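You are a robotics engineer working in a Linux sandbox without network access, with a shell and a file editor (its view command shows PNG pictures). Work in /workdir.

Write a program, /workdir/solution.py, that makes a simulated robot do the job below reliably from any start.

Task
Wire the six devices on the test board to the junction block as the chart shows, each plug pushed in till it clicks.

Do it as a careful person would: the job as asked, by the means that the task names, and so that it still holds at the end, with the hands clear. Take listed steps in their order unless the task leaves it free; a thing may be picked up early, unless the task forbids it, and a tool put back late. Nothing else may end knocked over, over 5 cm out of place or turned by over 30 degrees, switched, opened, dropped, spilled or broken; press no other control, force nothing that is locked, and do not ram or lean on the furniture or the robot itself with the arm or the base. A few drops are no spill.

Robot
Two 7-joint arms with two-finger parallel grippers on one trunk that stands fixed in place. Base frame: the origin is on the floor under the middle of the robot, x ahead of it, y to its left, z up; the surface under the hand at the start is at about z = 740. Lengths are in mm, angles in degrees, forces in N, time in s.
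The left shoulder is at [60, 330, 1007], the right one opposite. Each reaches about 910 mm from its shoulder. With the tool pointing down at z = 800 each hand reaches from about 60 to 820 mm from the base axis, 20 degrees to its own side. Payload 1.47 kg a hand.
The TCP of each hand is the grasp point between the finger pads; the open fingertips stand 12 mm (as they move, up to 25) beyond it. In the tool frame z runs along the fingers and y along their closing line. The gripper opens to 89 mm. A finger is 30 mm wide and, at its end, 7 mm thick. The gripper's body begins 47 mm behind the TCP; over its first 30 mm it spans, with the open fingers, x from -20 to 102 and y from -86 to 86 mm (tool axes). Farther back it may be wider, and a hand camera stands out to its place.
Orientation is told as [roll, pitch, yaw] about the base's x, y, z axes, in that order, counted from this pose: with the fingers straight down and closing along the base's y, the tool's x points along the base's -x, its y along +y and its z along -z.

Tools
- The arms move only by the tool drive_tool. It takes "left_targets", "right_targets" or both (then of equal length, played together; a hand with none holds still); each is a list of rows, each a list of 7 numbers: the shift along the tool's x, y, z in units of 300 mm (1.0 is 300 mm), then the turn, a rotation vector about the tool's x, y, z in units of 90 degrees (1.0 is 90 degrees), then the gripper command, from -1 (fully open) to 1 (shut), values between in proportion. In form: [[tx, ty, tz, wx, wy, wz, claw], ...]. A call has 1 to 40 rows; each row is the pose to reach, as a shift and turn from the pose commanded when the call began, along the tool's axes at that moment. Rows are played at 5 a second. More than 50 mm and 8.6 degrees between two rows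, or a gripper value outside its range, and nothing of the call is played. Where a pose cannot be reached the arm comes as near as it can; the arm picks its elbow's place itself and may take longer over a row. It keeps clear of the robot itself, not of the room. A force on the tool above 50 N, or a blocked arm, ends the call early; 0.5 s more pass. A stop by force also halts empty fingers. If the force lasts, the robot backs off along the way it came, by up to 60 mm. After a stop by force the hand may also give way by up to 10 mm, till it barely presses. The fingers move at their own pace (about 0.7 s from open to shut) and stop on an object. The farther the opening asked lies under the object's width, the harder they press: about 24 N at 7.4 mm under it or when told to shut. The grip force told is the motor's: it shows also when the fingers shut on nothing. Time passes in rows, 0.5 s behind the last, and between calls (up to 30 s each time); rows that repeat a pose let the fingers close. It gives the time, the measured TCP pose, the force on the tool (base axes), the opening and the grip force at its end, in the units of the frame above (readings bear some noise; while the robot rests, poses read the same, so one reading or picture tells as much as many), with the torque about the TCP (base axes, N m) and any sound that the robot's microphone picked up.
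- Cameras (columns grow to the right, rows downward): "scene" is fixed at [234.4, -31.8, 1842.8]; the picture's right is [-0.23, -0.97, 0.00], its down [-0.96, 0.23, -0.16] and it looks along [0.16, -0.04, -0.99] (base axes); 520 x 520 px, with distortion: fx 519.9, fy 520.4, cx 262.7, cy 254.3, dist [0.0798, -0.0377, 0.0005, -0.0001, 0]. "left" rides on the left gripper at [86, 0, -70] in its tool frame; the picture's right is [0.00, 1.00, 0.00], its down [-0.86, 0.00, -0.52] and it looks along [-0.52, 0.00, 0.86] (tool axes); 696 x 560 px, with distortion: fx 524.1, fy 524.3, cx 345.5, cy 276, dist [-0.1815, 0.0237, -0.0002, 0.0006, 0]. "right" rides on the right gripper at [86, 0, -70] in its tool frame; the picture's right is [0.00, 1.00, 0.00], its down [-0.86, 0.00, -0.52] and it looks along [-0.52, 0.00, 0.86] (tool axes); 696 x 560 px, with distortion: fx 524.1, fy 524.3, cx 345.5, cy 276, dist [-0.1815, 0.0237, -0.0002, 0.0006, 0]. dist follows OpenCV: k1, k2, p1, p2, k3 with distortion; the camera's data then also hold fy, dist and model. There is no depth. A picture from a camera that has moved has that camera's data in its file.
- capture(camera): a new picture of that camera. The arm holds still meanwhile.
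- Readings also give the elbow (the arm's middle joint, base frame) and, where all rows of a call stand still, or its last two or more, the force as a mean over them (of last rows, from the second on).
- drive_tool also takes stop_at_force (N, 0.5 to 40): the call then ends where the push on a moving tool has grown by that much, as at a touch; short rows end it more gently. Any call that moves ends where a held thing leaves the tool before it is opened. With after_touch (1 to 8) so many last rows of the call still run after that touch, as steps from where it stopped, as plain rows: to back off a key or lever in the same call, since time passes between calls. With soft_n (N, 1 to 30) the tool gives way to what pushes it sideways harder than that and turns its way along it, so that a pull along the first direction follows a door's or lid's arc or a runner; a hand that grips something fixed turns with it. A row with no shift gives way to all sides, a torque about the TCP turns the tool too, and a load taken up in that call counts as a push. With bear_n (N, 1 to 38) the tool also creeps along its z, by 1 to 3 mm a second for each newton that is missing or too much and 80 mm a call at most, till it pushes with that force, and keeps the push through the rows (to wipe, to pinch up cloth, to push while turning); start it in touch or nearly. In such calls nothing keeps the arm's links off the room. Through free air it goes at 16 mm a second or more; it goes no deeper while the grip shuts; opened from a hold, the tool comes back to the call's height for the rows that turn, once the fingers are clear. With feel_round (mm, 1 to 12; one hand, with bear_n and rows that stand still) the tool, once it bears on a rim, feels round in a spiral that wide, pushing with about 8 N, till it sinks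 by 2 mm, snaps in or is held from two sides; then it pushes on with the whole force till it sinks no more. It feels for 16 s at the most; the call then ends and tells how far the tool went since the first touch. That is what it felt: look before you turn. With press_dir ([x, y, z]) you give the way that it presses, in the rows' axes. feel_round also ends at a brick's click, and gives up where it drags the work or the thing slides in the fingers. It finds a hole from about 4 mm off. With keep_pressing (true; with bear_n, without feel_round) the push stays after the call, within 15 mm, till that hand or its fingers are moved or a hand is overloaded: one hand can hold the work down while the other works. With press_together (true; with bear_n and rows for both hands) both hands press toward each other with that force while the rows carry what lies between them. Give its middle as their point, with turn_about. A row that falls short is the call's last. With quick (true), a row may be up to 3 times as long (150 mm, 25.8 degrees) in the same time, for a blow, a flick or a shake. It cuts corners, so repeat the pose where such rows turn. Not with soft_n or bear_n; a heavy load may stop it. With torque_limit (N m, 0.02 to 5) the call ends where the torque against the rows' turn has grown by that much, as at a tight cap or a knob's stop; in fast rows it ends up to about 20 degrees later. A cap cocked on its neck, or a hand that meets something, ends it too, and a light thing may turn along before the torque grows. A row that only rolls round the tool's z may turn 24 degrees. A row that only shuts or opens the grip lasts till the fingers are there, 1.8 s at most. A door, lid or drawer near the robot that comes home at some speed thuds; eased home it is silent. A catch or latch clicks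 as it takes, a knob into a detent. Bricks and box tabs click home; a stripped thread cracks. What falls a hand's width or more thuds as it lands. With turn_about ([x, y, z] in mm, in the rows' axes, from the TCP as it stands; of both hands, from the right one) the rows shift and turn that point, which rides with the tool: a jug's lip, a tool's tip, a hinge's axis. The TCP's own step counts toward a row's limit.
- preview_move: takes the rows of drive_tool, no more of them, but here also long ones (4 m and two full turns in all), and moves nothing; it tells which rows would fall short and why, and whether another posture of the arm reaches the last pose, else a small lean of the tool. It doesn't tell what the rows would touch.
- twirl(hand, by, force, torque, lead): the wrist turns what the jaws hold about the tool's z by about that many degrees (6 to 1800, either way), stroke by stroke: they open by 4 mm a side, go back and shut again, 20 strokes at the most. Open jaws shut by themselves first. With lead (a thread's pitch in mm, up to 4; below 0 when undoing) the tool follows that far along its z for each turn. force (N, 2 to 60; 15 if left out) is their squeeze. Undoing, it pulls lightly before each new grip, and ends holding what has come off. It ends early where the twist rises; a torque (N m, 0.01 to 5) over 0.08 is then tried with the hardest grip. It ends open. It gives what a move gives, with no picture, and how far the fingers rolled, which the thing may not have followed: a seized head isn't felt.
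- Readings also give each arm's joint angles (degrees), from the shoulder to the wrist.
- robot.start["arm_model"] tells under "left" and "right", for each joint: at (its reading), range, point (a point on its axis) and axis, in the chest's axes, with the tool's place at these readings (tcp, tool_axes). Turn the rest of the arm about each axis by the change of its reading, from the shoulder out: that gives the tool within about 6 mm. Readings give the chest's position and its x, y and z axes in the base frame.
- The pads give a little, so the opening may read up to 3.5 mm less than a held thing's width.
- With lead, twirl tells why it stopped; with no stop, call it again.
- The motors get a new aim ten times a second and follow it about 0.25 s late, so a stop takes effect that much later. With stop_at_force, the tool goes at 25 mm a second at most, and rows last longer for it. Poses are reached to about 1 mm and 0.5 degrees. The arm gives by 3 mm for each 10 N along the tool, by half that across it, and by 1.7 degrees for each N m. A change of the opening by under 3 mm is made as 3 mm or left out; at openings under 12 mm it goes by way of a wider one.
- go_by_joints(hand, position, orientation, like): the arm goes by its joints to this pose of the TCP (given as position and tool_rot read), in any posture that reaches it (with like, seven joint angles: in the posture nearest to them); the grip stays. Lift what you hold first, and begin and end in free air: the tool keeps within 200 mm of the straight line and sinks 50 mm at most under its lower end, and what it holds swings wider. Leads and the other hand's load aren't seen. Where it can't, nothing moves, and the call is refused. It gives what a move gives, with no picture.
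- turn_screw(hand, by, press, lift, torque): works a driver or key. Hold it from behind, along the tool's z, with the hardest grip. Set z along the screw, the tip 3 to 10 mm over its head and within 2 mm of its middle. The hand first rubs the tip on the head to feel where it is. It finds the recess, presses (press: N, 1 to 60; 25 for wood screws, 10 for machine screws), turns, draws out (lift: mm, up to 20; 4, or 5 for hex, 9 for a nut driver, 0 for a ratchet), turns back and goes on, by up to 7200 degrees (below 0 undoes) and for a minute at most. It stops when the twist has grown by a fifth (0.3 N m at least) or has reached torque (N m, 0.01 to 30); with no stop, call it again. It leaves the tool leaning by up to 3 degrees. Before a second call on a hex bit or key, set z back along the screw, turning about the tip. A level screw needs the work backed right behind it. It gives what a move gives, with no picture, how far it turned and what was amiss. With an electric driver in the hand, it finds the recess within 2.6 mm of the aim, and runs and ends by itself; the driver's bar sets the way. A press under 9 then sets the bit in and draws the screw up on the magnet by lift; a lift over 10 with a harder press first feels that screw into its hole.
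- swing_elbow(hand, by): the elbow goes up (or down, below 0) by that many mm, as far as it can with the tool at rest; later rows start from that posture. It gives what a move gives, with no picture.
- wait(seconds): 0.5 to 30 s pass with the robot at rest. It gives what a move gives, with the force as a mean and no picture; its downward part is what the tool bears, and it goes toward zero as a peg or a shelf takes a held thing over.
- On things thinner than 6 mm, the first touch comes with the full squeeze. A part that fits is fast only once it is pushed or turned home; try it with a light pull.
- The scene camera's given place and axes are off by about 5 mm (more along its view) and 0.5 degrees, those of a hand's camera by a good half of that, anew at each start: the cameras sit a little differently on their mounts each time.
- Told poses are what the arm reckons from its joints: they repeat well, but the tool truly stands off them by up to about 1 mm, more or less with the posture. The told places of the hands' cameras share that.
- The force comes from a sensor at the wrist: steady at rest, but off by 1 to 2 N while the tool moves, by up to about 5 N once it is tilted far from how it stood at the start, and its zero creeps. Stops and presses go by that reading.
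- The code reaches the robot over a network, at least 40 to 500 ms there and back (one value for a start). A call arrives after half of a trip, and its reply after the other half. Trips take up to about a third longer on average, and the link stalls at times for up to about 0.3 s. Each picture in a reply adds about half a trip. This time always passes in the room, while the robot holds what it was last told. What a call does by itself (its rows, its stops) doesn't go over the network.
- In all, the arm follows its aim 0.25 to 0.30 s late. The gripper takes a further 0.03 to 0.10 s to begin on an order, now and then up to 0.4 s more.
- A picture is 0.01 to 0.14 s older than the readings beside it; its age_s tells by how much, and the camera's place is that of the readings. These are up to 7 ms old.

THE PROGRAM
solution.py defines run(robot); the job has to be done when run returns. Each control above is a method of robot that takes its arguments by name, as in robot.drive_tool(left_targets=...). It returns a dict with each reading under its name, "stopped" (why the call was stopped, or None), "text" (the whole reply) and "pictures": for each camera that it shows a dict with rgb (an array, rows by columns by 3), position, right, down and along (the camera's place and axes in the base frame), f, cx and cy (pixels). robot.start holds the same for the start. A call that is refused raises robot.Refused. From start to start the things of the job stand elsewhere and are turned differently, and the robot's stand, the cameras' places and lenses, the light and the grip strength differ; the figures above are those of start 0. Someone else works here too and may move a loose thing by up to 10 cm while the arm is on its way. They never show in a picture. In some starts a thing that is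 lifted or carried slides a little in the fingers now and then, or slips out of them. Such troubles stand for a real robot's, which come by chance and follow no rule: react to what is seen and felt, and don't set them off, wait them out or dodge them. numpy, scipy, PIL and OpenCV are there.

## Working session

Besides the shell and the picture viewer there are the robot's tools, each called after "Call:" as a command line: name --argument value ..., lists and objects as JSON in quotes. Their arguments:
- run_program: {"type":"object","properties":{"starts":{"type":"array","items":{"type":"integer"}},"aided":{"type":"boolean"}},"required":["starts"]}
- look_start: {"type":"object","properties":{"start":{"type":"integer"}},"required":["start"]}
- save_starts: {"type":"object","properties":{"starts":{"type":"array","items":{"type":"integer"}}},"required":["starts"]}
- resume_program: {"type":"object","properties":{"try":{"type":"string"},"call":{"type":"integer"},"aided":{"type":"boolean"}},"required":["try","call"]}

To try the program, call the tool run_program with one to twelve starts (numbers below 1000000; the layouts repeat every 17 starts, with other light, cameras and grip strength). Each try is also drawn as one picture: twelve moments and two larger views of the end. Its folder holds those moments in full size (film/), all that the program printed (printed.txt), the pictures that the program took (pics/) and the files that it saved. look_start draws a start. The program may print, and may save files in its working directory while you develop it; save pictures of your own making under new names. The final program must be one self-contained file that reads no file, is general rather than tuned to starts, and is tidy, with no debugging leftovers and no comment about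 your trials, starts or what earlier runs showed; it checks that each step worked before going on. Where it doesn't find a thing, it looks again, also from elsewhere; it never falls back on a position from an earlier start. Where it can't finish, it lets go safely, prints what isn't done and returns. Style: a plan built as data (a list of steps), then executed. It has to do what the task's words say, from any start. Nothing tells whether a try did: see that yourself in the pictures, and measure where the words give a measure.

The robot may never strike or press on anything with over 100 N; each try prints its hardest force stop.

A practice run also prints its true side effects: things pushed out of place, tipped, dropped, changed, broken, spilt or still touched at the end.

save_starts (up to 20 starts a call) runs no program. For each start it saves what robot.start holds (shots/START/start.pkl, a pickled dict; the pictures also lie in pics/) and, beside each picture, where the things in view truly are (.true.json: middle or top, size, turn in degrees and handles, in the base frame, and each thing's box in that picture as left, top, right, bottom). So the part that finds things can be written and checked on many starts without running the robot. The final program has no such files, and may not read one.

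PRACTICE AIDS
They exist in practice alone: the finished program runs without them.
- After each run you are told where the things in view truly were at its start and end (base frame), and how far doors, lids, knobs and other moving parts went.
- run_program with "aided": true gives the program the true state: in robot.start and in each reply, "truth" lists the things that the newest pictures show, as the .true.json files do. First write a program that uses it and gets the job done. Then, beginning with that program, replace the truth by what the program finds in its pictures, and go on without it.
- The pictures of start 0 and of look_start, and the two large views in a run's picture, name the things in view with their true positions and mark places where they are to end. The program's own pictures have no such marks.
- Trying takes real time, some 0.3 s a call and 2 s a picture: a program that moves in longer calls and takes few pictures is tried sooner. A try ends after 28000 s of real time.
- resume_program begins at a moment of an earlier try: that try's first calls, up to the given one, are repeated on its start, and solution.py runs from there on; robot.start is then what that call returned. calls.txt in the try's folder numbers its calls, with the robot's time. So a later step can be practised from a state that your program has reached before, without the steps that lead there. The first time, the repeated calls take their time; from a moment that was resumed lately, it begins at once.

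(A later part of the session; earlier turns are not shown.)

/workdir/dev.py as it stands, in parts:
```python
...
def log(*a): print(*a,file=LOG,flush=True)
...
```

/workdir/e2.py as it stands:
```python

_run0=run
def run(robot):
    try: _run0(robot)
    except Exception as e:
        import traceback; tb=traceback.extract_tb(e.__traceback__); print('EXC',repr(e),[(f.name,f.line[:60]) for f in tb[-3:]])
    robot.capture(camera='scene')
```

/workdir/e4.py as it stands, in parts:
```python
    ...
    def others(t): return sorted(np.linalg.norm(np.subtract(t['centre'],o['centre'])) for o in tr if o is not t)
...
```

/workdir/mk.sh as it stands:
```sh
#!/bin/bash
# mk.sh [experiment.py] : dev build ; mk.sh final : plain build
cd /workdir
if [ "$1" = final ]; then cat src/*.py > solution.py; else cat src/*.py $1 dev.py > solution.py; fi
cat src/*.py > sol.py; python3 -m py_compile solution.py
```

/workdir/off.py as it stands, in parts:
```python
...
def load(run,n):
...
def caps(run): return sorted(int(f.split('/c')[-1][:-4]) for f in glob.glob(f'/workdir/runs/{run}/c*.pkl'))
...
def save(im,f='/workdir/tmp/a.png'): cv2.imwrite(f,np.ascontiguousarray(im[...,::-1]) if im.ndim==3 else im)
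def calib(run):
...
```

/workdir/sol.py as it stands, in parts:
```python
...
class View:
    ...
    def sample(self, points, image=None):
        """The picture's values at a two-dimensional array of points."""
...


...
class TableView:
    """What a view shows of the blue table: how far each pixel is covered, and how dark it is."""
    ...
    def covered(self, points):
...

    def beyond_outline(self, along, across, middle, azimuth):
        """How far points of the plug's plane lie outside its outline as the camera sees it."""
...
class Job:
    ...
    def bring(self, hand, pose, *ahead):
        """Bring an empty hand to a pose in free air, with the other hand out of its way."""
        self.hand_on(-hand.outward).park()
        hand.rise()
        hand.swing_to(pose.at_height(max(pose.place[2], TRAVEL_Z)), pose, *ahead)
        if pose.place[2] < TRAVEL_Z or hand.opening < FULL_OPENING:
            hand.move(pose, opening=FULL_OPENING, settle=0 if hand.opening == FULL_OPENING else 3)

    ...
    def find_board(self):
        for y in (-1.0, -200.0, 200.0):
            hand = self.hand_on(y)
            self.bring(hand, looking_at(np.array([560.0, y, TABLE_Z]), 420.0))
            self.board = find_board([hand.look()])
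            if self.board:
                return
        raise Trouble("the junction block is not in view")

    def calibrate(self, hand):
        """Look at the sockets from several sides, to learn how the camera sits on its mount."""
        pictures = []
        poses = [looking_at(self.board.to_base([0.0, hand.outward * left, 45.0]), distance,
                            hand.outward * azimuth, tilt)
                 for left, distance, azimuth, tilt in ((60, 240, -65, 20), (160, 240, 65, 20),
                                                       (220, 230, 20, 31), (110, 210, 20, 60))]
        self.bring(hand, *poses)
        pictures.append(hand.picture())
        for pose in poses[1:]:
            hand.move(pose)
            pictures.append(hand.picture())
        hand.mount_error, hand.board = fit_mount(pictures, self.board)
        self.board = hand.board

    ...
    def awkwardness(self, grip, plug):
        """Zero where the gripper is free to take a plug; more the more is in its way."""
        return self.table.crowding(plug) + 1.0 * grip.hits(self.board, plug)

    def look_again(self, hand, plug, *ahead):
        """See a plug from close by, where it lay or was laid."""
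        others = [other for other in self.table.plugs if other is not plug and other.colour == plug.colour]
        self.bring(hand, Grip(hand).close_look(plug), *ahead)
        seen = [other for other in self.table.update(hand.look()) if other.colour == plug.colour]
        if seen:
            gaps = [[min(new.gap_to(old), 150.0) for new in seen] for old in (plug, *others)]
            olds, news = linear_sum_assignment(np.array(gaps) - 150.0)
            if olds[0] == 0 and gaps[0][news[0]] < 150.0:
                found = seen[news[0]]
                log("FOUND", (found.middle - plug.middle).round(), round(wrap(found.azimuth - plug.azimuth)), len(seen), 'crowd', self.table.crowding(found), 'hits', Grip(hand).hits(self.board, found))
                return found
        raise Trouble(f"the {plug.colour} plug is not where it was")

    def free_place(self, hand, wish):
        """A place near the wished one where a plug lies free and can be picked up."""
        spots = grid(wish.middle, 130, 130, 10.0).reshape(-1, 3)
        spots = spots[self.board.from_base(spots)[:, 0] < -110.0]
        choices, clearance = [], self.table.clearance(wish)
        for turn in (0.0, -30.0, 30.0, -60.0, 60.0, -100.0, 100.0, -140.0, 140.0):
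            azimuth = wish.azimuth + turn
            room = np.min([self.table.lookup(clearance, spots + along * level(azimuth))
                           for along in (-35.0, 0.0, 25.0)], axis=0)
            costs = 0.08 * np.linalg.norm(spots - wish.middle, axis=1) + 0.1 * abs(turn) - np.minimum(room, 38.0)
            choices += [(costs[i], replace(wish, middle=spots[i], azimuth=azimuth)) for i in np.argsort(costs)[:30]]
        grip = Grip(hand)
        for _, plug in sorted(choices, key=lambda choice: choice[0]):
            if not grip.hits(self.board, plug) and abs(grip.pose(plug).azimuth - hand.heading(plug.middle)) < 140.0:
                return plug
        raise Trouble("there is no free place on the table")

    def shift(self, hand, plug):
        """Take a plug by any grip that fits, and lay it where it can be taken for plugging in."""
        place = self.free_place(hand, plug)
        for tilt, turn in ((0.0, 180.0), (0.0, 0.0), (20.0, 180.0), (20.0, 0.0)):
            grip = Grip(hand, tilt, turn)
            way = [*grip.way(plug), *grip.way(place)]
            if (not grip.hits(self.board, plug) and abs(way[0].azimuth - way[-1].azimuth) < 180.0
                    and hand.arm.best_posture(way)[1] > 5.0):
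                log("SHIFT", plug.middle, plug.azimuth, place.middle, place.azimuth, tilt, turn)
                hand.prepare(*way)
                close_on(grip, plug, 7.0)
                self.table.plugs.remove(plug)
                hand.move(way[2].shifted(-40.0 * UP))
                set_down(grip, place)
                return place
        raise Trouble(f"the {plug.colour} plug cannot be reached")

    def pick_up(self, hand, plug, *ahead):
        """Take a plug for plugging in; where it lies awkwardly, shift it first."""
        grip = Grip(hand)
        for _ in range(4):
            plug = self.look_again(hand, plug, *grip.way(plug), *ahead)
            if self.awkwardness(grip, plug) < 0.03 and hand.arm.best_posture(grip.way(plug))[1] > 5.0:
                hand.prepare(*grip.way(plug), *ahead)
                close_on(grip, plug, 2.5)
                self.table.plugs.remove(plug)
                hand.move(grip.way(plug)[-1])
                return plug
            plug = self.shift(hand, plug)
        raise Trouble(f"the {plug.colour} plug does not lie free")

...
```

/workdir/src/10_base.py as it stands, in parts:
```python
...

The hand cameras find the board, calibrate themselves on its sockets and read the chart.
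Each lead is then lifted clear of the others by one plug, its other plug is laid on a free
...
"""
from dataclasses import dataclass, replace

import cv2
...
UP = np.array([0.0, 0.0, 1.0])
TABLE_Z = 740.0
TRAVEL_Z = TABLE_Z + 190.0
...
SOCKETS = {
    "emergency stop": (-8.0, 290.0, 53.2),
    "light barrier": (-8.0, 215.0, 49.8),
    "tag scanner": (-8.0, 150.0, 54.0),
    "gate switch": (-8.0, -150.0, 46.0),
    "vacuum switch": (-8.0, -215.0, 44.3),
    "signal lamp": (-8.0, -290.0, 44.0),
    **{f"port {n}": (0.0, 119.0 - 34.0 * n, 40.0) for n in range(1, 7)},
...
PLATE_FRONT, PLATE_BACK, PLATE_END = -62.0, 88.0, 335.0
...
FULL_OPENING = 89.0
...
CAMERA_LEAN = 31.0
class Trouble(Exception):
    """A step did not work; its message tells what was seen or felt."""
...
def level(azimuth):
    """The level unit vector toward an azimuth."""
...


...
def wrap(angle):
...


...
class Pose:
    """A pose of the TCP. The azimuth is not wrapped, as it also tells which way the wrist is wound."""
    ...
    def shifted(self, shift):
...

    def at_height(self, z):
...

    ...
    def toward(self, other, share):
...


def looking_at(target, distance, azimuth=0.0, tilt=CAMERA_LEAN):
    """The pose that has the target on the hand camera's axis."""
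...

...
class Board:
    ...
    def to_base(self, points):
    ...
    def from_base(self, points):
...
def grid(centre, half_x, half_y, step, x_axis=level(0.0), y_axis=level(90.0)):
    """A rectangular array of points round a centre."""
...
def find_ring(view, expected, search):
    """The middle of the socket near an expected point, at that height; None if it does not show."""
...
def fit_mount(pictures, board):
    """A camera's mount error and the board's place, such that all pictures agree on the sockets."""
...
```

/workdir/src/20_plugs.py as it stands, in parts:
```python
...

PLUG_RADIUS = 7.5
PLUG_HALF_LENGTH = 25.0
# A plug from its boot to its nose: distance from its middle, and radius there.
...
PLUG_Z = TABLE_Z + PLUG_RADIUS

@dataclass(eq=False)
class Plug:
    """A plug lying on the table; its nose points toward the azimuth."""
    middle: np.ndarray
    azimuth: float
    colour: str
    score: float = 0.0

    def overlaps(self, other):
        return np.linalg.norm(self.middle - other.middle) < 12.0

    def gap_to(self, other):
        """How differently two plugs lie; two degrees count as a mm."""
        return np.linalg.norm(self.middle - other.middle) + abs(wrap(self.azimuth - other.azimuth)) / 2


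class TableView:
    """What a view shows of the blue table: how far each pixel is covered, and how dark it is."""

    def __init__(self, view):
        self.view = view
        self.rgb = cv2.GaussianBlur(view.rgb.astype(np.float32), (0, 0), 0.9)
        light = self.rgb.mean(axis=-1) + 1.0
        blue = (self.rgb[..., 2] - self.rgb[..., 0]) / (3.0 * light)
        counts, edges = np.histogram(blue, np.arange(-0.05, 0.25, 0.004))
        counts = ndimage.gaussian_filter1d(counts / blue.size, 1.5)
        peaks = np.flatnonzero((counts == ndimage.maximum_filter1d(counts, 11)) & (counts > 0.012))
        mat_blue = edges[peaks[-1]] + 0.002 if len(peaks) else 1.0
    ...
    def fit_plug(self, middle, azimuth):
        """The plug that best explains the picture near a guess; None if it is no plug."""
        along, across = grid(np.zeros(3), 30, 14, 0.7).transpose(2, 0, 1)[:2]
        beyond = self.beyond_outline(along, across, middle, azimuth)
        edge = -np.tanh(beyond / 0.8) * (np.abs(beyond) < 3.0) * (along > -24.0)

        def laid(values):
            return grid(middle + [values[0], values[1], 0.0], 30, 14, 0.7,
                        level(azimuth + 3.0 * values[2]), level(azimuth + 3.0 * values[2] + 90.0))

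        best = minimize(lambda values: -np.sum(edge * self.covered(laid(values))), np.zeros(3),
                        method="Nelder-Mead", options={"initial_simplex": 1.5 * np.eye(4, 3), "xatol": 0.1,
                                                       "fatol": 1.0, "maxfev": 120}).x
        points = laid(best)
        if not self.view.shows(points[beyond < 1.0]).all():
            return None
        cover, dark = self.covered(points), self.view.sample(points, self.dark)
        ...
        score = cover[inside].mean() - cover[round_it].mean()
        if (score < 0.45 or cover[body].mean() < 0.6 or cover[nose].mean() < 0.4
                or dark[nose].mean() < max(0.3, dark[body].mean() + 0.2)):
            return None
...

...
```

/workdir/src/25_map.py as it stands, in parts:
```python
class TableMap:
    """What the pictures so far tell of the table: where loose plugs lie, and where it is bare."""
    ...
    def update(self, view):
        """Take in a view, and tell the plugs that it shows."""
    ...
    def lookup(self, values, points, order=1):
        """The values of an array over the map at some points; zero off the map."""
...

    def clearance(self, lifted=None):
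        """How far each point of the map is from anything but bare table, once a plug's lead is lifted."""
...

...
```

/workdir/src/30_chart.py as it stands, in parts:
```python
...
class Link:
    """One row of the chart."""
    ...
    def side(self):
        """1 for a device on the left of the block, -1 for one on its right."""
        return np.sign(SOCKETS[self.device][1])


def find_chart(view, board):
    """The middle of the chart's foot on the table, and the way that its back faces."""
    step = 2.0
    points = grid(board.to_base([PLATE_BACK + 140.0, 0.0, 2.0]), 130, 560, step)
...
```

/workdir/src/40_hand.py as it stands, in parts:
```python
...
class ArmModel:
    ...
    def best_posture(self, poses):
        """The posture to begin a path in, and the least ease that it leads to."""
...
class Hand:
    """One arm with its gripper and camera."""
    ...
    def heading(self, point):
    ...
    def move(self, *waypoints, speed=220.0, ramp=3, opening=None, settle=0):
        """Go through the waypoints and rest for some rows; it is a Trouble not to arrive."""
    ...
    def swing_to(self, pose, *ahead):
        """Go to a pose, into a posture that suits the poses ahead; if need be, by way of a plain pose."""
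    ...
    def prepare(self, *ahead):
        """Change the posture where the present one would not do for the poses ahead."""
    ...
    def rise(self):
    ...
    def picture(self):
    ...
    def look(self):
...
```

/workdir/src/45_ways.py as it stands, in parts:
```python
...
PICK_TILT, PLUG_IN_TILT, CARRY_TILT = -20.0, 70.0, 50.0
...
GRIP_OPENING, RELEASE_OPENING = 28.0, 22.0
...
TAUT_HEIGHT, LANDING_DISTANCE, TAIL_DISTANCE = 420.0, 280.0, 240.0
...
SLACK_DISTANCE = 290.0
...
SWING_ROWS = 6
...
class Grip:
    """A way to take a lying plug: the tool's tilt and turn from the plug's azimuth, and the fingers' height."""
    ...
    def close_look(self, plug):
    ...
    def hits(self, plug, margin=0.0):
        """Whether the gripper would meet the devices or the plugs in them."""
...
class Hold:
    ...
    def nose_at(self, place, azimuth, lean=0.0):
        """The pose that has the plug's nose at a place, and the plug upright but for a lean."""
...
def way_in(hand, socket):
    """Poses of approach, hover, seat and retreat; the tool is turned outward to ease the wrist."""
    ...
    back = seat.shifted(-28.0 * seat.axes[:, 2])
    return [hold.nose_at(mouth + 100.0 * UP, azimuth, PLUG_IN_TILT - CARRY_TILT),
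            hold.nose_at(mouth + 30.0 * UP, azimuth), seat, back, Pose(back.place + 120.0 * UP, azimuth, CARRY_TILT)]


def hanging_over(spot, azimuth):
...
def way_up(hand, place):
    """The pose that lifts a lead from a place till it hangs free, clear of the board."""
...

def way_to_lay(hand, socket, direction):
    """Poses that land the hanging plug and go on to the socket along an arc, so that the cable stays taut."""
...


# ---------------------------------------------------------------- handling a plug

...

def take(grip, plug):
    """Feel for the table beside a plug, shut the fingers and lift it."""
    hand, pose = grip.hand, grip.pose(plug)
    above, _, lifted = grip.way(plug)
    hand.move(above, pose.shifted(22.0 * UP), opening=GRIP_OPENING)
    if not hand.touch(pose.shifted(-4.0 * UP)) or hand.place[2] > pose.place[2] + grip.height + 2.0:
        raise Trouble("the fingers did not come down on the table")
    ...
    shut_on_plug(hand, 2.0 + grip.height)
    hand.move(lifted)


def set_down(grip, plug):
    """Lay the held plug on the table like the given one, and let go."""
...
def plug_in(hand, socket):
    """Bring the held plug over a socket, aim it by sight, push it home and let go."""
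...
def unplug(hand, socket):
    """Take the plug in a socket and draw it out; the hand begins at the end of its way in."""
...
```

```bash
cd /workdir; cp -r src tmp/src_old013
python3 - <<'E'
import re
p='src/25_map.py'; s=open(p).read()
i=s.index("    def clearance(self")
s=s[:i]+'''    def lead_of(self, plug):
        """The thin things that hang together with a plug on the map, and how many plugs are among them."""
        wide = ndimage.binary_dilation(ndimage.binary_opening(~self.bare, np.ones((17, 17))), iterations=2)
        leads, _ = ndimage.label(ndimage.binary_dilation(~self.bare & ~wide), np.ones((3, 3)))
        own, *others = (self.lookup(leads, one.middle[None], 0)[0] for one in (plug, *self.plugs))
        return (leads == own) & (own > 0), others.count(own)

    def bare_without(self, plug):
        """Where the table will be bare once a plug's lead is lifted, as far as that lead can be told from others."""
        lead, count = self.lead_of(plug)
        return self.bare | lead if count <= 2 else self.bare

    def clearance(self, bare):
        """How far each point of the map is from the nearest one that is not bare."""
        return ndimage.distance_transform_edt(bare) * self.STEP

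    def share(self, values, plug, aside, half_length, half_width):
        """The mean of an array over a strip along a plug."""
        along, across = level(plug.azimuth), level(plug.azimuth + 90.0)
        return self.lookup(values, grid(plug.middle + aside * across - 3.0 * along,
                                        half_length, half_width, 2.0, along, across)).mean()

    def crowding(self, plug):
        """The share of the fingers' room on both sides of a plug that is not bare."""
        return np.mean([self.share(~self.bare, plug, aside, 18.0, 4.0) for aside in (-17.5, 17.5)])
'''
open(p,'w').write(s)
p='src/30_chart.py'; s=open(p).read()
s=s.replace('''        return np.sign(SOCKETS[self.device][1])
''','''        return np.sign(SOCKETS[self.device][1])

    @property
    def sockets(self):
        return {self.device, self.port}
''')
open(p,'w').write(s)
p='src/45_ways.py'; s=open(p).read()
s=s.replace('''    return [hold.nose_at(mouth + 100.0 * UP, azimuth, PLUG_IN_TILT - CARRY_TILT),
            hold.nose_at(mouth + 30.0 * UP, azimuth), seat, back, Pose(back.place + 120.0 * UP, azimuth, CARRY_TILT)]
''','''    away = Pose(back.place + 140.0 * UP - 50.0 * level(azimuth), azimuth, CARRY_TILT - 10.0)
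    return [hold.nose_at(mouth + 100.0 * UP, azimuth, PLUG_IN_TILT - CARRY_TILT),
            hold.nose_at(mouth + 30.0 * UP, azimuth), seat, back, away]
''')
i=s.index("def way_to_lay"); j=s.index("# ---------------------------------------------------------------- handling")
s=s[:i]+'''@dataclass
class Lay:
    """How a link is begun: which hand takes a plug to which socket, and which way the tail is laid from there."""
    hand: Hand
    socket: str
    direction: float

    def on_table(self, distance):
        return np.append(self.hand.board.socket(self.socket)[:2], PLUG_Z) + distance * level(self.direction)

    @property
    def tail(self):
        return Plug(self.on_table(TAIL_DISTANCE), self.direction, "")

    def way_down(self):
        """Poses that land the hanging plug and go on to the socket along an arc, so that the cable stays taut."""
        approach = way_in(self.hand, self.socket)[0]
        over = hanging_over(self.on_table(LANDING_DISTANCE), approach.azimuth)
        shares = np.array([0.1, 0.4, 0.7, 0.9, 1.0])
        heights = TABLE_Z + np.hypot(TAUT_HEIGHT * np.sqrt(1.0 - shares ** 2), (approach.place[2] - TABLE_Z) * shares)
        return [over] + [over.toward(approach, share).at_height(z) for share, z in zip(shares, heights)]

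    def way_from(self, place):
        return [way_up(self.hand, place), *self.way_down(), *way_in(self.hand, self.socket)[1:]]


'''+s[j:]
open(p,'w').write(s)
E
cat > src/50_job.py <<'E'


# ---------------------------------------------------------------- the work

class Job:
    """The state of the work, and the actions that a plan is made of."""

    def __init__(self, robot):
        self.hands = [Hand(robot, side) for side in ("left", "right")]
        self.board = self.table = None
        self.links = {}
        self.seated = set()
        # For each link that is begun: its lay, and where the table was bare before; once for each try at its tail.
        self.tail_tries = {}
        self.tried_plugs, self.tried_lays = [], []
        self.anchor = None

    def hand_on(self, side):
        return self.hands[0 if side > 0.0 else 1]

    def bring(self, hand, pose, *ahead):
        """Bring an empty hand to a pose in free air, with the other hand out of its way."""
        self.hand_on(-hand.outward).park()
        hand.rise()
        hand.swing_to(pose.at_height(max(pose.place[2], TRAVEL_Z)), pose, *ahead)
        if pose.place[2] < TRAVEL_Z or hand.opening < FULL_OPENING:
            hand.move(pose, opening=FULL_OPENING, settle=0 if hand.opening == FULL_OPENING else 3)

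    def park(self):
        for hand in self.hands:
            hand.park()

    def let_go(self):
        """After a trouble, lay down what is held and raise the hands."""
        for hand in self.hands:
            if hand.holds:
                with suppress(Trouble):
                    hand.rise()
                    spot = self.board.to_base([-190.0, self.board.from_base(hand.place)[1], PLUG_RADIUS])
                    set_down(Grip(hand), self.free_place(hand, Plug(spot, hand.outward * -160.0, ""), self.table.bare))
            if hand.opening == 0.0:
                hand.grip(GRIP_OPENING)
            with suppress(Trouble):
                hand.rise()

    # ------------------------------------------------------------ getting to know the place

    def find_board(self):
        for y in (-1.0, -200.0, 200.0):
            hand = self.hand_on(y)
            self.bring(hand, looking_at(np.array([560.0, y, TABLE_Z]), 420.0))
            self.board = find_board([hand.look()])
            if self.board:
                return
        raise Trouble("the junction block is not in view")

    def calibrate(self, hand):
        """Look at the sockets from several sides, to learn how the camera sits on its mount."""
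        poses = [looking_at(self.board.to_base([0.0, hand.outward * left, 45.0]), distance,
                            hand.outward * azimuth, tilt)
                 for left, distance, azimuth, tilt in ((60, 240, -65, 20), (160, 240, 65, 20),
                                                       (220, 230, 20, 31), (110, 210, 20, 60))]
        self.bring(hand, *poses)
        pictures = [hand.picture()]
        for pose in poses[1:]:
            hand.move(pose)
            pictures.append(hand.picture())
        hand.mount_error, hand.board = fit_mount(pictures, self.board)
        self.board, self.table = hand.board, TableMap(hand.board)

    def read_chart(self):
        foot, facing, hand = self.board.to_base([PLATE_BACK + 70.0, 0.0, 0.0]), 0.0, self.hands[0]
        for distance in (460.0, 460.0, 520.0, 420.0):
            self.bring(hand, looking_at(foot + 20.0 * UP, distance, facing / 2, 68.0))
            view = hand.look()
            with suppress(Trouble):
                foot, facing = find_chart(view, self.board)
                self.links = {link.device: link for link in read_chart(view, foot, facing)}
                return
            hand = self.hand_on(foot[1])
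        raise Trouble("the chart cannot be read")

    def survey(self):
        """Map the table in front of the board, beginning on the side of the hand that is at work."""
        side = np.sign(sum(hand.place[1] for hand in self.hands)) * -1.0 or 1.0
        for ahead, left in ((-170, 420), (-200, 140), (-200, -140), (-170, -420)):
            hand = self.hand_on(side * left)
            self.bring(hand, looking_at(self.board.to_base([ahead, side * left, 0.0]), 440.0, 0.0, 20.0))
            self.table.update(hand.look())

    # ------------------------------------------------------------ picking up

    def look_again(self, hand, plug, ahead):
        """See a plug from close by, where it lay or was laid."""
        first = Grip(hand).close_look(plug)
        for pose in (first, looking_at(plug.middle, 330.0, hand.heading(plug.middle), CAMERA_LEAN)):
            self.bring(hand, pose, *ahead)
            seen = [other for other in self.table.update(hand.look()) if other.colour == plug.colour]
            found = min(seen, key=plug.gap_to, default=None)
            if found and found.gap_to(plug) < 45.0:
                log("FOUND", (found.middle - plug.middle).round(), round(wrap(found.azimuth - plug.azimuth)), 'crowd', round(self.table.crowding(found), 2), 'hits', Grip(hand).hits(found))
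                return found
        raise Trouble(f"the {plug.colour} plug is not where it was")

    def free_place(self, hand, wish, bare):
        """A place near the wished one where a plug lies free and can be picked up."""
        spots = grid(wish.middle, 130, 130, 10.0).reshape(-1, 3)
        spots = spots[self.board.from_base(spots)[:, 0] < -120.0]
        if self.anchor:
            spots = spots[np.linalg.norm(spots - self.board.socket(self.anchor), axis=1) < SLACK_DISTANCE]
        choices, clearance = [], self.table.clearance(bare)
        for turn in (0.0, -30.0, 30.0, -60.0, 60.0, -100.0, 100.0, -140.0, 140.0):
            azimuth = wish.azimuth + turn
            room = np.min([self.table.lookup(clearance, spots + along * level(azimuth))
                           for along in (-35.0, 0.0, 25.0)], axis=0)
            costs = 0.08 * np.linalg.norm(spots - wish.middle, axis=1) + 0.1 * abs(turn) - np.minimum(room, 38.0)
            choices += [(costs[i], replace(wish, middle=spots[i], azimuth=azimuth)) for i in np.argsort(costs)[:60]]
        grip = Grip(hand)
        for _, plug in sorted(choices, key=lambda choice: choice[0]):
            if not grip.hits(plug, 15.0) and abs(grip.pose(plug).azimuth - hand.heading(plug.middle)) < 140.0:
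                return plug
        raise Trouble("there is no free place on the table")

    def shift(self, hand, plug):
        """Take a plug by any grip that fits, above the cables round it, and lay it where it is handy."""
        place = self.free_place(hand, plug, self.table.bare_without(plug))
        for tilt, turn in ((0.0, 180.0), (0.0, 0.0), (20.0, 180.0), (20.0, 0.0)):
            grip = Grip(hand, tilt, turn, CABLE_THICKNESS)
            way = [*grip.way(plug), *grip.way(place)]
            if (not grip.hits(plug) and abs(way[0].azimuth - way[-1].azimuth) < 180.0
                    and hand.arm.best_posture(way)[1] > 5.0):
                log("SHIFT", plug.middle, round(plug.azimuth), place.middle, round(place.azimuth), tilt, turn)
                hand.prepare(*way)
                take(grip, plug, 50.0)
                set_down(grip, place)
                return place
        raise Trouble(f"the {plug.colour} plug cannot be reached")

    def awkwardness(self, grip, plug):
        """Zero where the gripper is free to take a plug; more the more is in its way."""
        return self.table.crowding(plug) + 0.3 * grip.hits(plug)

    def pick_up(self, hand, plug, ahead):
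        """Take a plug for plugging in; where it lies awkwardly, shift it first."""
        grip = Grip(hand)
        for _ in range(4):
            plug = self.look_again(hand, plug, grip.way(plug) + ahead)
            if self.awkwardness(grip, plug) < 0.03 and hand.arm.best_posture(grip.way(plug))[1] > 5.0:
                self.table.bare = self.table.bare_without(plug)
                hand.prepare(*grip.way(plug), *ahead)
                take(grip, plug, 100.0)
                return
            plug = self.shift(hand, plug)
        raise Trouble(f"the {plug.colour} plug does not lie free")

    # ------------------------------------------------------------ the first end of a lead

    def lays(self, link, hand, bare):
        """For each socket of a link that the hand serves, the lay with the most room for the tail, and its cost."""
        clearance = self.table.clearance(bare)

        def cost(lay):
            spots = np.array([lay.on_table(TAIL_DISTANCE + along) for along in (-40.0, -20.0, 0.0, 20.0, 45.0)])
            repeats = sum(np.linalg.norm(old.tail.middle - lay.tail.middle) < 50.0 for old in self.tried_lays)
            turned = abs(abs(lay.direction - self.board.yaw) - 140.0)
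            return 15.0 * repeats + 0.3 * turned - min(self.table.lookup(clearance, spots).min(), 60.0)

        for socket in (link.port, link.device) if hand.outward == link.side else (link.port,):
            lay = min((Lay(hand, socket, self.board.yaw + hand.outward * turn) for turn in range(124, 157, 4)), key=cost)
            yield cost(lay), lay

    def plug_cost(self, hand, plug):
        """How ill a plug suits a hand. A lead's bend should curl to the hand's own side, where the tail is laid."""
        partner = min((other for other in self.table.plugs if other is not plug), key=plug.gap_to, default=plug)
        curl = (partner.middle - plug.middle) @ level(plug.azimuth - 90.0)
        return (150.0 * min(self.awkwardness(Grip(hand), plug), 0.5) + 20.0 * (curl * hand.outward < 0.0)
                + 0.02 * np.linalg.norm(plug.middle - hand.arm.shoulder)
                + 30.0 * sum(plug.overlaps(old) for old in self.tried_plugs))

    def strain(self, link, plug, lay):
        """A cost for the arms' coming near their limits with both ends of a lead."""
        second, (socket,) = self.hand_on(link.side), link.sockets - {lay.socket}
        eases = (lay.hand.arm.best_posture(Grip(lay.hand).way(plug) + lay.way_from(plug.middle))[1],
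                 second.arm.best_posture(Grip(second).way(lay.tail) + way_in(second, socket))[1])
        return 3.0 * np.clip(12.0 - np.array(eases), 0.0, 60.0).sum()

    def choose_beginning(self, link):
        """The plug to begin a link with, and its lay."""
        choices = []
        for plug in self.table.plugs:
            if plug.colour == link.colour:
                bare = self.table.bare_without(plug)
                choices += [(cost + self.plug_cost(hand, plug), plug, lay)
                            for hand in self.hands for cost, lay in self.lays(link, hand, bare)]
        least, best = np.inf, None
        for cost, plug, lay in sorted(choices, key=lambda choice: choice[0]):
            if cost < least and (cost := cost + self.strain(link, plug, lay)) < least:
                least, best = cost, (plug, lay)
        if best is None:
            raise Trouble(f"no loose {link.colour} lead is in view")
        log("CHOOSE", link, best[1].hand.side, best[0].middle, best[1].socket, best[1].tail.middle, round(best[1].direction), round(least), len(self.table.plugs))
        return best

    def lay_and_plug_in(self, link, lay):
        """Lift the held lead clear of all others, lay its tail down and push the held plug in."""
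        hand = lay.hand
        self.tried_lays.append(lay)
        up, *ahead = lay.way_from(hand.place)
        over, *down = lay.way_down()
        hand.move(up, speed=150.0, ramp=SWING_ROWS)
        hand.prepare(*ahead)
        hand.move(over, speed=150.0, ramp=SWING_ROWS)
        hand.move(*down, speed=150.0)
        plug_in(hand, lay.socket)
        self.seated.add(lay.socket)
        self.tail_tries[link.device] = [(lay, self.table.bare.copy())] * 2

    def begin(self, link):
        self.survey()
        plug, lay = self.choose_beginning(link)
        self.tried_plugs.append(plug)
        self.pick_up(lay.hand, plug, lay.way_from(plug.middle))
        self.lay_and_plug_in(link, lay)

    def begin_again(self, link, socket):
        """Draw a lead's first plug out again, to lay its tail anew."""
        hand = self.hand_on(link.side)
        self.survey()
        _, lay = min(self.lays(link, hand, self.table.bare), key=lambda choice: choice[0])
        log("AGAIN", link, lay.socket, lay.tail.middle, round(lay.direction))
        *_, seat, back, away = way_in(hand, socket)
        self.bring(hand, away, back, seat, *lay.way_from(seat.place))
        unplug(hand, socket)
        self.seated.remove(socket)
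        self.lay_and_plug_in(link, lay)

    # ------------------------------------------------------------ the second end

    def find_tail(self, link, lay, bare_before):
        """The one plug near a lay that was not there before, and is not one of a loose lead's two."""
        hand = self.hand_on(link.side)
        for distance, azimuth in ((TAIL_DISTANCE - 20.0, 0.0), (TAIL_DISTANCE - 60.0, hand.outward * 40.0)):
            self.bring(hand, looking_at(lay.on_table(distance), 400.0, azimuth, 20.0))
            new = [plug for plug in self.table.update(hand.look())
                   if plug.colour == link.colour and self.table.share(bare_before, plug, 0.0, 12.0, 4.0) > 0.5
                   and np.linalg.norm(plug.middle - lay.on_table(0.0)) < 400.0]
            tails = [plug for plug in new if self.table.lead_of(plug)[1] != 2]
            log("TAILS", [((plug.middle - lay.tail.middle).round(), round(wrap(plug.azimuth - lay.direction)), self.table.lead_of(plug)[1]) for plug in new])
            if len(tails) == 1:
                return tails[0]
        self.tail_tries[link.device] = []
        raise Trouble("it is not certain which plug is the lead's second one")

    def finish(self, link):
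        tail = self.find_tail(link, *self.tail_tries[link.device].pop())
        hand, (socket,), (self.anchor,) = self.hand_on(link.side), link.sockets - self.seated, link.sockets & self.seated
        self.pick_up(hand, tail, way_in(hand, socket))
        plug_in(hand, socket)
        self.seated.add(socket)

    def wire(self, device):
        """Do what is still to do to join a device to its port."""
        link, self.anchor = self.links[device], None
        seated = link.sockets & self.seated
        if seated == link.sockets:
            return
        if not seated:
            self.begin(link)
        elif not self.tail_tries[device]:
            self.begin_again(link, *seated)
        self.finish(link)
        self.tail_tries[device], self.tried_plugs, self.tried_lays = [], [], []

    def check_sockets(self):
        """Look at all sockets; one that shows its hole has lost its plug."""
        for hand in self.hands:
            self.bring(hand, looking_at(self.board.to_base([0.0, hand.outward * 150.0, 45.0]), 400.0, 0.0, 50.0))
            view = hand.look()
            empty = {socket for socket in self.seated if SOCKETS[socket][1] * hand.outward > 0.0
                     and find_ring(view, hand.board.socket(socket), 2.0) is not None}
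            log("EMPTY", empty)
            self.seated -= empty


# ---------------------------------------------------------------- the plan

@dataclass
class Step:
    """An action of the job; it is tried again after a trouble, and without a vital one the work cannot go on."""
    title: str
    action: Callable
    arguments: tuple = ()
    tries: int = 3
    vital: bool = False


def make_plan(job):
    """The outer devices come first, so that later leads end up in front of their loops."""
    devices = ("signal lamp", "emergency stop", "vacuum switch", "light barrier", "gate switch", "tag scanner")
    wiring = [Step(f"wire the {device}", job.wire, (device,), tries=5) for device in devices]
    check = Step("check the sockets", job.check_sockets)
    return [Step("find the board", job.find_board, vital=True),
            *(Step(f"calibrate the {hand.side} camera", job.calibrate, (hand,), vital=True) for hand in job.hands[::-1]),
            Step("read the chart", job.read_chart, vital=True),
            *wiring, check, *wiring, check]


def carry_out(job, step):
    for _ in range(step.tries):
        try:
            step.action(*step.arguments)
            return True
        except Trouble as trouble:
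            print(f"{step.title}: {trouble}")
            log("TROUBLE", trouble)
            job.let_go()
    return False


def run(robot):
    job = Job(robot)
    for step in make_plan(job):
        if not carry_out(job, step) and step.vital:
            print(f"Could not {step.title}.")
            break
    carry_out(job, Step("clear the hands", job.park))
    open_sockets = [socket for socket in SOCKETS if socket not in job.seated]
    print(f"Not plugged in: {', '.join(open_sockets)}." if open_sockets else "All six devices are wired.")
E
python3 - <<'E'
p='/workdir/src/10_base.py'; s=open(p).read()
s=s.replace("from dataclasses import dataclass, replace\n","from contextlib import suppress\nfrom dataclasses import dataclass, replace\nfrom typing import Callable\n")
open(p,'w').write(s)
p='/workdir/src/20_plugs.py'; s=open(p).read()
s=s.replace("PLUG_RADIUS = 7.5\n","CABLE_THICKNESS = 5.0\nPLUG_RADIUS = 7.5\n")
open(p,'w').write(s)
p='/workdir/src/45_ways.py'; s=open(p).read()
s=s.replace('''def take(grip, plug):
    """Feel for the table beside a plug, shut the fingers and lift it."""
    hand, pose = grip.hand, grip.pose(plug)
    above, _, lifted = grip.way(plug)
    hand.move(above, pose.shifted(22.0 * UP), opening=GRIP_OPENING)
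''','''def take(grip, plug, lift):
    """Feel for the table beside a plug, shut the fingers and lift it."""
    hand, pose = grip.hand, grip.pose(plug)
    hand.move(grip.way(plug)[0], pose.shifted(22.0 * UP), opening=GRIP_OPENING)
''').replace("    hand.move(lifted)\n","    hand.move(pose.shifted(lift * UP))\n")
open(p,'w').write(s)
E
./mk.sh e2.py; python3 --version
cat > t9.py <<'E'
# offline planner test
from off import *; import sol; from sol import *
import sys,time
sol.log=print
class R:
    class Refused(Exception): pass
for run in sys.argv[1:]:
    n=int(run.split('start')[1])%17; R.start=pickle.load(open(f'shots/{n}/start.pkl','rb'))
    job=Job(R); m,b=calib(run); job.board=b; job.table=TableMap(b)
    for h in job.hands: h.board=b
    k=0
    for c in caps(run):
        p=pickle.load(open(f'runs/{run}/c{c}.pkl','rb'))
        if p['who'].startswith('survey') and k<4: job.table.update(view(run,c)); k+=1
    print(run,[round(job.table.crowding(p),2) for p in job.table.plugs],[job.table.lead_of(p)[1] for p in job.table.plugs])
    links=[Link('emergency stop','yellow','port 2'),Link('light barrier','grey','port 4'),Link('tag scanner','grey','port 1'),Link('gate switch','yellow','port 3'),Link('vacuum switch','grey','port 6'),Link('signal lamp','grey','port 5')]
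    for l in links:
        t=time.time(); pl,lay=job.choose_beginning(l); print('   ',round(time.time()-t,1),job.strain(l,pl,lay))
E
python3 t9.py 013_start7 013_start10 013_start2 2>&1 | sed -E "s/Link\(device=//"
```

```text
Python 3.13.15
013_start7 [np.float32(0.03), np.float32(0.01), np.float32(0.0), np.float32(0.0), np.float32(0.0), np.float32(0.0), np.float32(0.0), np.float32(0.02), np.float32(0.0), np.float32(0.0), np.float32(0.07), np.float32(0.0)] [1, 1, 1, 3, 1, 3, 1, 3, 2, 2, 2, 2]
CHOOSE 'emergency stop', colour='yellow', port='port 2') left [415.58 171.09 747.5 ] emergency stop [425.65 338.9  747.5 ] 124 -46 12
    0.4 0.0
CHOOSE 'light barrier', colour='grey', port='port 4') left [ 315.   -111.08  747.5 ] port 4 [356.04 -54.41 747.5 ] 152 -21 12
    0.9 0.0
CHOOSE 'tag scanner', colour='grey', port='port 1') left [ 315.   -111.08  747.5 ] port 1 [364.39  62.1  747.5 ] 148 -32 12
    0.7 0.0
CHOOSE 'gate switch', colour='yellow', port='port 3') left [415.58 171.09 747.5 ] port 3 [364.41  -5.9  747.5 ] 148 -27 12
    0.4 0.0
CHOOSE 'vacuum switch', colour='grey', port='port 6') right [ 379.35 -359.26  747.5 ] vacuum switch [ 365.89 -506.15  747.5 ] -144 -38 12
    0.8 0.0
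CHOOSE 'signal lamp', colour='grey', port='port 5') right [ 379.35 -359.26  747.5 ] signal lamp [ 376.22 -594.35  747.5 ] -140 -49 12
    0.8 0.0
013_start10 [np.float32(0.0), np.float32(0.0), np.float32(0.0), np.float32(0.0), np.float32(0.0), np.float32(0.0), np.float32(0.0), np.float32(0.0), np.float32(0.47), np.float32(0.0), np.float32(0.0), np.float32(0.5)] [1, 3, 3, 3, 2, 2, 2, 1, 2, 1, 1, 1]
CHOOSE 'emergency stop', colour='yellow', port='port 2') left [362.37 359.39 747.5 ] port 2 [322.82  92.63 747.5 ] 144 -46 12
    0.4 0.0
CHOOSE 'light barrier', colour='grey', port='port 4') left [398.88  -9.21 747.5 ] port 4 [356.46  61.99 747.5 ] 132 -37 12
    0.7 0.0
CHOOSE 'tag scanner', colour='grey', port='port 1') left [293.01 -14.37 747.5 ] port 1 [313.4  112.72 747.5 ] 148 -32 12
    0.7 0.0
CHOOSE 'gate switch', colour='yellow', port='port 3') left [362.37 359.39 747.5 ] port 3 [333.18  71.85 747.5 ] 140 -37 12
    0.5 0.0
CHOOSE 'vacuum switch', colour='grey', port='port 6') right [ 323.18 -336.59  747.5 ] vacuum switch [ 326.39 -468.7   747.5 ] -140 -31 12
    0.9 0.0
CHOOSE 'signal lamp', colour='grey', port='port 5') right [334.46 -18.96 747.5 ] signal lamp [ 376.31 -588.29  747.5 ] -124 -34 12
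    1.0 0.0
013_start2 [np.float32(0.0), np.float32(0.0), np.float32(0.0), np.float32(0.13), np.float32(0.0), np.float32(0.0), np.float32(0.0), np.float32(0.0), np.float32(0.0), np.float32(0.0), np.float32(0.0), np.float32(0.0), np.float32(0.0)] [4, 4, 4, 4, 2, 2, 1, 1, 5, 5, 5, 5, 5]
CHOOSE 'emergency stop', colour='yellow', port='port 2') right [464.22 154.08 747.5 ] port 2 [ 396.99 -265.31  747.5 ] -136 -17 13
    0.5 0.0
CHOOSE 'light barrier', colour='grey', port='port 4') right [455.33 -54.67 747.5 ] port 4 [ 357.75 -279.32  747.5 ] -152 -21 13
    0.8 0.0
CHOOSE 'tag scanner', colour='grey', port='port 1') right [455.33 -54.67 747.5 ] port 1 [ 396.94 -231.31  747.5 ] -136 -48 13
    0.8 0.0
CHOOSE 'gate switch', colour='yellow', port='port 3') right [464.22 154.08 747.5 ] port 3 [ 375.48 -273.69  747.5 ] -144 -9 13
    0.5 0.0
CHOOSE 'vacuum switch', colour='grey', port='port 6') left [417.1  -37.68 747.5 ] port 6 [435.08 -35.56 747.5 ] 124 -1 13
    1.0 0.0
CHOOSE 'signal lamp', colour='grey', port='port 5') right [ 380.12 -358.58  747.5 ] port 5 [ 350.43 -298.28  747.5 ] -156 -14 13
    1.0 0.0
```

```bash
cd /workdir; cat > t14.py <<'E'
# draw survey maps: t14.py runs...
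from off import *; import sol; from sol import *
import sys,time
sol.log=print
def draw(t):
    im=np.where(t.bare[...,None],np.uint8([60,90,140]),np.uint8([230,230,230])).astype(np.uint8)
    im=np.ascontiguousarray(im)
    for p in t.plugs:
        a,b=[((q-t.points[0,0])[:2]/t.STEP)[::-1].round().astype(int) for q in(p.middle,p.middle+25*level(p.azimuth))]
        cv2.line(im,tuple(map(int,a)),tuple(map(int,b)),(255,0,0) if p.colour=='grey' else (255,160,0),2)
    return im[::-1,::-1][70:290]
if __name__=='__main__':
  ims=[]
  for run in sys.argv[1:]:
    m,b=calib(run); t=TableMap(b); k=0
    for c in caps(run):
        p=pickle.load(open(f'runs/{run}/c{c}.pkl','rb'))
        if p['who'].startswith('survey') and k<4: t.update(view(run,c)); k+=1
    ims.append(draw(t))
  save(cv2.resize(np.vstack(ims),None,fx=1.6,fy=1.6,interpolation=cv2.INTER_NEAREST))
E
python3 t14.py 013_start7 013_start10 013_start2
```

```text
(no output)
```

View /workdir/tmp/a.png

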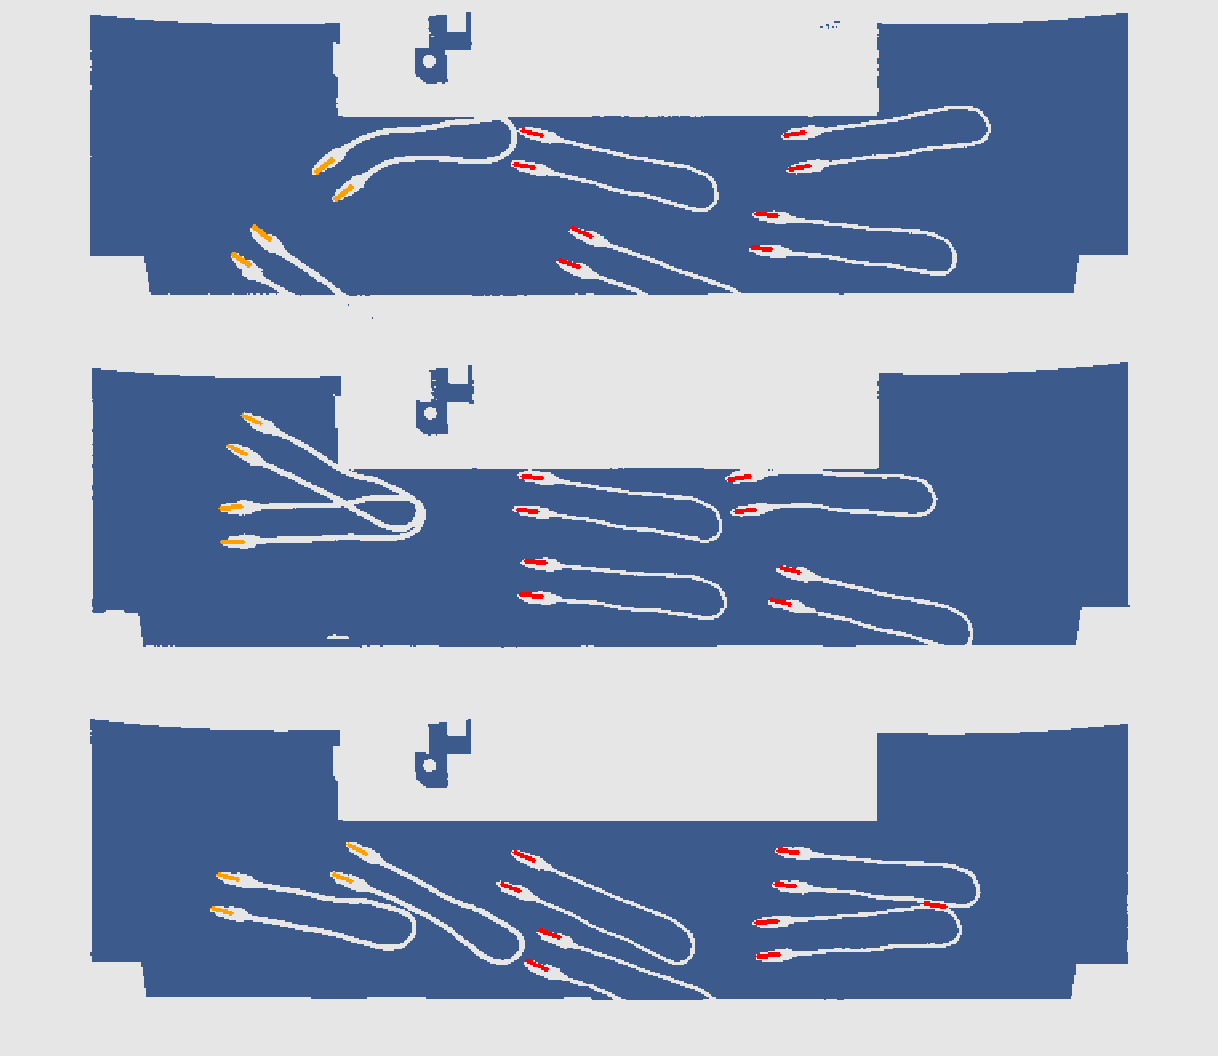

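```bash
cd /workdir; cat t8.py; cat > t15.py <<'E'
from off import *; import sol; from sol import *
import sys,time
rows=[]
for run in sys.argv[1:]:
    m,b=calib(run)
    for c in caps(run):
        p=pickle.load(open(f'runs/{run}/c{c}.pkl','rb'))
        if not p['who'].startswith(('survey','look_again','find_tail')): continue
        v=view(run,c); t=TableMap(b); T=TableView(v)
        for pl in t.update(v):
            along, across = grid(np.zeros(3), 30, 14, 0.7).transpose(2, 0, 1)[:2]
            beyond=T.beyond_outline(along,across,pl.middle,pl.azimuth)
            pts=grid(pl.middle,30,14,.7,level(pl.azimuth),level(pl.azimuth+90)); cover=T.covered(pts); dark=v.sample(pts,T.dark)
            inside=beyond<-1.5; nose, body, ring = inside & (along > 19.0), inside & (along > -14.0) & (along < 0.0), inside&(along>4)&(along<14)
            ahead=(along>28)&(np.abs(across)<5)
            d=min([np.linalg.norm(np.array(q['centre'])-pl.middle) for q in p['truth'] if 'plug' in q['name']]+[999])
            rows.append((d,pl.score,cover[body].mean(),cover[nose].mean(),cover[ring].mean(),dark[nose].mean(),dark[body].mean(),dark[ring].mean(),cover[ahead].mean()))
            if d>6 and pl.score<.8: print(run,c,pl.colour,pl.middle,np.array(rows[-1]))
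r=np.array(rows); g=r[r[:,0]<6]; print(len(r),len(g)); print(np.percentile(g,[0,1,5,50,95,100],axis=0))
E
python3 t15.py 013_start{0,1,2,3,7,10} 012_start{1,2,4,7,10,14}
```

```text
from off import *; import sol; from sol import *
import sys,os
runs=[r.split('/')[-1] for a in sys.argv[1:] for r in sorted(glob.glob('runs/'+a+'*'))]
res={}; miss=[]; false=[]
for run in runs:
    try: m,b=calib(run)
    except Exception as e: print(run,'nocal',e); continue
    for c in caps(run):
        p=pickle.load(open(f'runs/{run}/c{c}.pkl','rb'))
        if not p['who'].startswith(('survey','look_again','look_for')): continue
        v=view(run,c); T=TableMap(b); found=T.update(v)
        tr=[x for x in p['truth'] if 'plug' in x['name']]
        used=set()
        for pl in found:
            d=[np.linalg.norm(np.array(x['centre'])[:2]-pl.middle[:2]) for x in tr]; i=int(np.argmin(d)); x=tr[i]
            if d[i]>8:
                if pl.score<0.58 or d[i]<35: false.append((run,c,pl.middle[:2].round(),pl.colour,round(pl.score,2),round(d[i])))
                continue
            used.add(i); e=pl.middle-np.array(x['centre'])
            ya=x['yaw'] if 'yaw' in x else x.get('turn',0)
            res.setdefault((p['who'][:6],pl.colour),[]).append((e@level(pl.azimuth),e@level(pl.azimuth+90),(pl.azimuth-ya)%180-90,pl.score))
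            if pl.colour not in x['name']: print('colour',run,c)
        for i,x in enumerate(tr):
            q=np.array(x['centre'],float)
            if i not in used and 744<q[2]<752 and v.shows(grid(q,30,30,10)).all(): miss.append((run,c,x['name'],x['centre']))
for k,v in sorted(res.items()): v=np.array(v); print(k,len(v),'mean',v.mean(0),'sd',v.std(0),'max',np.abs(v).max(0)[:3],'minscore',v[:,3].min().round(2))
print('miss',miss); print('false',false)
013_start1 30 yellow [464.77 356.13 747.5 ] [77.93  0.51  0.81  0.8   0.93  0.34 -0.17 -0.11  0.48]
013_start1 33 grey [ 394.33 -168.45  747.5 ] [54.31  0.75  1.    1.    0.98  0.91 -0.21 -0.41  0.01]
013_start1 33 grey [ 434.31 -156.06  747.5 ] [96.17  0.71  1.    1.    0.98  0.83 -0.17 -0.32  0.02]
013_start2 35 grey [ 401.76 -543.73  747.5 ] [187.     0.46   0.64   0.81   0.81   0.51   0.28   0.33   0.8 ]
013_start10 37 grey [ 444.59 -272.76  747.5 ] [135.25   0.59   1.     0.98   0.99   0.95  -0.14  -0.34   0.06]
013_start10 39 grey [ 443.31 -274.69  747.5 ] [133.24   0.69   1.     0.96   0.99   0.88  -0.23  -0.4    0.  ]
013_start10 42 grey [ 444.4  -273.52  747.5 ] [134.74   0.66   1.     0.99   1.     0.89  -0.26  -0.58   0.03]Traceback (most recent call last):
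  File "/workdir/t15.py", line 5, in <module>
    m,b=calib(run)
        ~~~~~^^^^^
  File "/workdir/off.py", line 18, in calib
    m[cam],b=sol.fit_mount([p for p in ps if p['who'].startswith('calibrate') and p['cam']==cam],b)
             ~~~~~~~~~~~~~^^^^^^^^^^^^^^^^^^^^^^^^^^^^^^^^^^^^^^^^^^^^^^^^^^^^^^^^^^^^^^^^^^^^^^^^^
  File "/workdir/sol.py", line 256, in fit_mount
    raise Trouble("the sockets show in too few pictures")
sol.Trouble: the sockets show in too few pictures
```

```bash
cd /workdir; sed -i 's/    m,b=calib(run)$/    try: m,b=calib(run)\n    except Exception: continue/' t15.py; python3 t15.py 013_start{0,1,2,3,7,10} 012_start{1,2,4,7,10,14} 011_start{0,1,2,3,7,10} 006_start{1,4,6,14} | tail -22
```

```text
013_start1 30 yellow [464.77 356.13 747.5 ] [77.93  0.51  0.81  0.8   0.93  0.34 -0.17 -0.11  0.48]
013_start1 33 grey [ 394.33 -168.45  747.5 ] [54.31  0.75  1.    1.    0.98  0.91 -0.21 -0.41  0.01]
013_start1 33 grey [ 434.31 -156.06  747.5 ] [96.17  0.71  1.    1.    0.98  0.83 -0.17 -0.32  0.02]
013_start2 35 grey [ 401.76 -543.73  747.5 ] [187.     0.46   0.64   0.81   0.81   0.51   0.28   0.33   0.8 ]
013_start10 37 grey [ 444.59 -272.76  747.5 ] [135.25   0.59   1.     0.98   0.99   0.95  -0.14  -0.34   0.06]
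013_start10 39 grey [ 443.31 -274.69  747.5 ] [133.24   0.69   1.     0.96   0.99   0.88  -0.23  -0.4    0.  ]
013_start10 42 grey [ 444.4  -273.52  747.5 ] [134.74   0.66   1.     0.99   1.     0.89  -0.26  -0.58   0.03]
011_start1 30 yellow [465.16 355.62 747.5 ] [78.5   0.52  0.82  0.78  0.93  0.45 -0.24 -0.07  0.46]
011_start1 33 grey [ 393.36 -168.49  747.5 ] [53.37  0.75  1.    1.    0.98  0.93 -0.25 -0.44  0.01]
011_start1 33 grey [ 433.59 -156.    747.5 ] [95.49  0.7   1.    1.    0.98  0.91 -0.19 -0.31  0.03]
011_start10 37 grey [ 444.26 -272.02  747.5 ] [135.29   0.6    1.     0.98   0.99   0.96  -0.14  -0.35   0.05]
011_start10 39 grey [ 443.95 -273.43  747.5 ] [134.38   0.69   1.     0.96   0.99   0.91  -0.21  -0.39   0.  ]
356 291
[[ 0.51  0.53  0.97  0.86  0.85  0.46 -0.88 -0.88  0.  ]
 [ 0.52  0.64  0.97  0.92  0.88  0.57 -0.82 -0.86  0.  ]
 [ 0.6   0.79  0.98  0.95  0.91  0.78 -0.75 -0.74  0.  ]
 [ 1.32  0.92  1.    0.98  0.97  0.98 -0.09 -0.48  0.  ]
 [ 2.65  0.97  1.    1.    1.    1.    0.09 -0.26  0.12]
 [ 4.28  0.99  1.    1.    1.    1.    0.15 -0.19  0.69]]
```

```bash
cd /workdir; python3 - <<'E'
p='/workdir/src/20_plugs.py'; s=open(p).read()
s=s.replace("cover[body].mean() < 0.6 or cover[nose].mean() < 0.4","cover[body].mean() < 0.88 or cover[nose].mean() < 0.7").replace("max(0.3, dark[body]","max(0.35, dark[body]")
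open(p,'w').write(s)
E
./mk.sh e2.py; python3 -m pyflakes solution.py 2>&1 | head
```

```text
python3.13: No module named pyflakes
```

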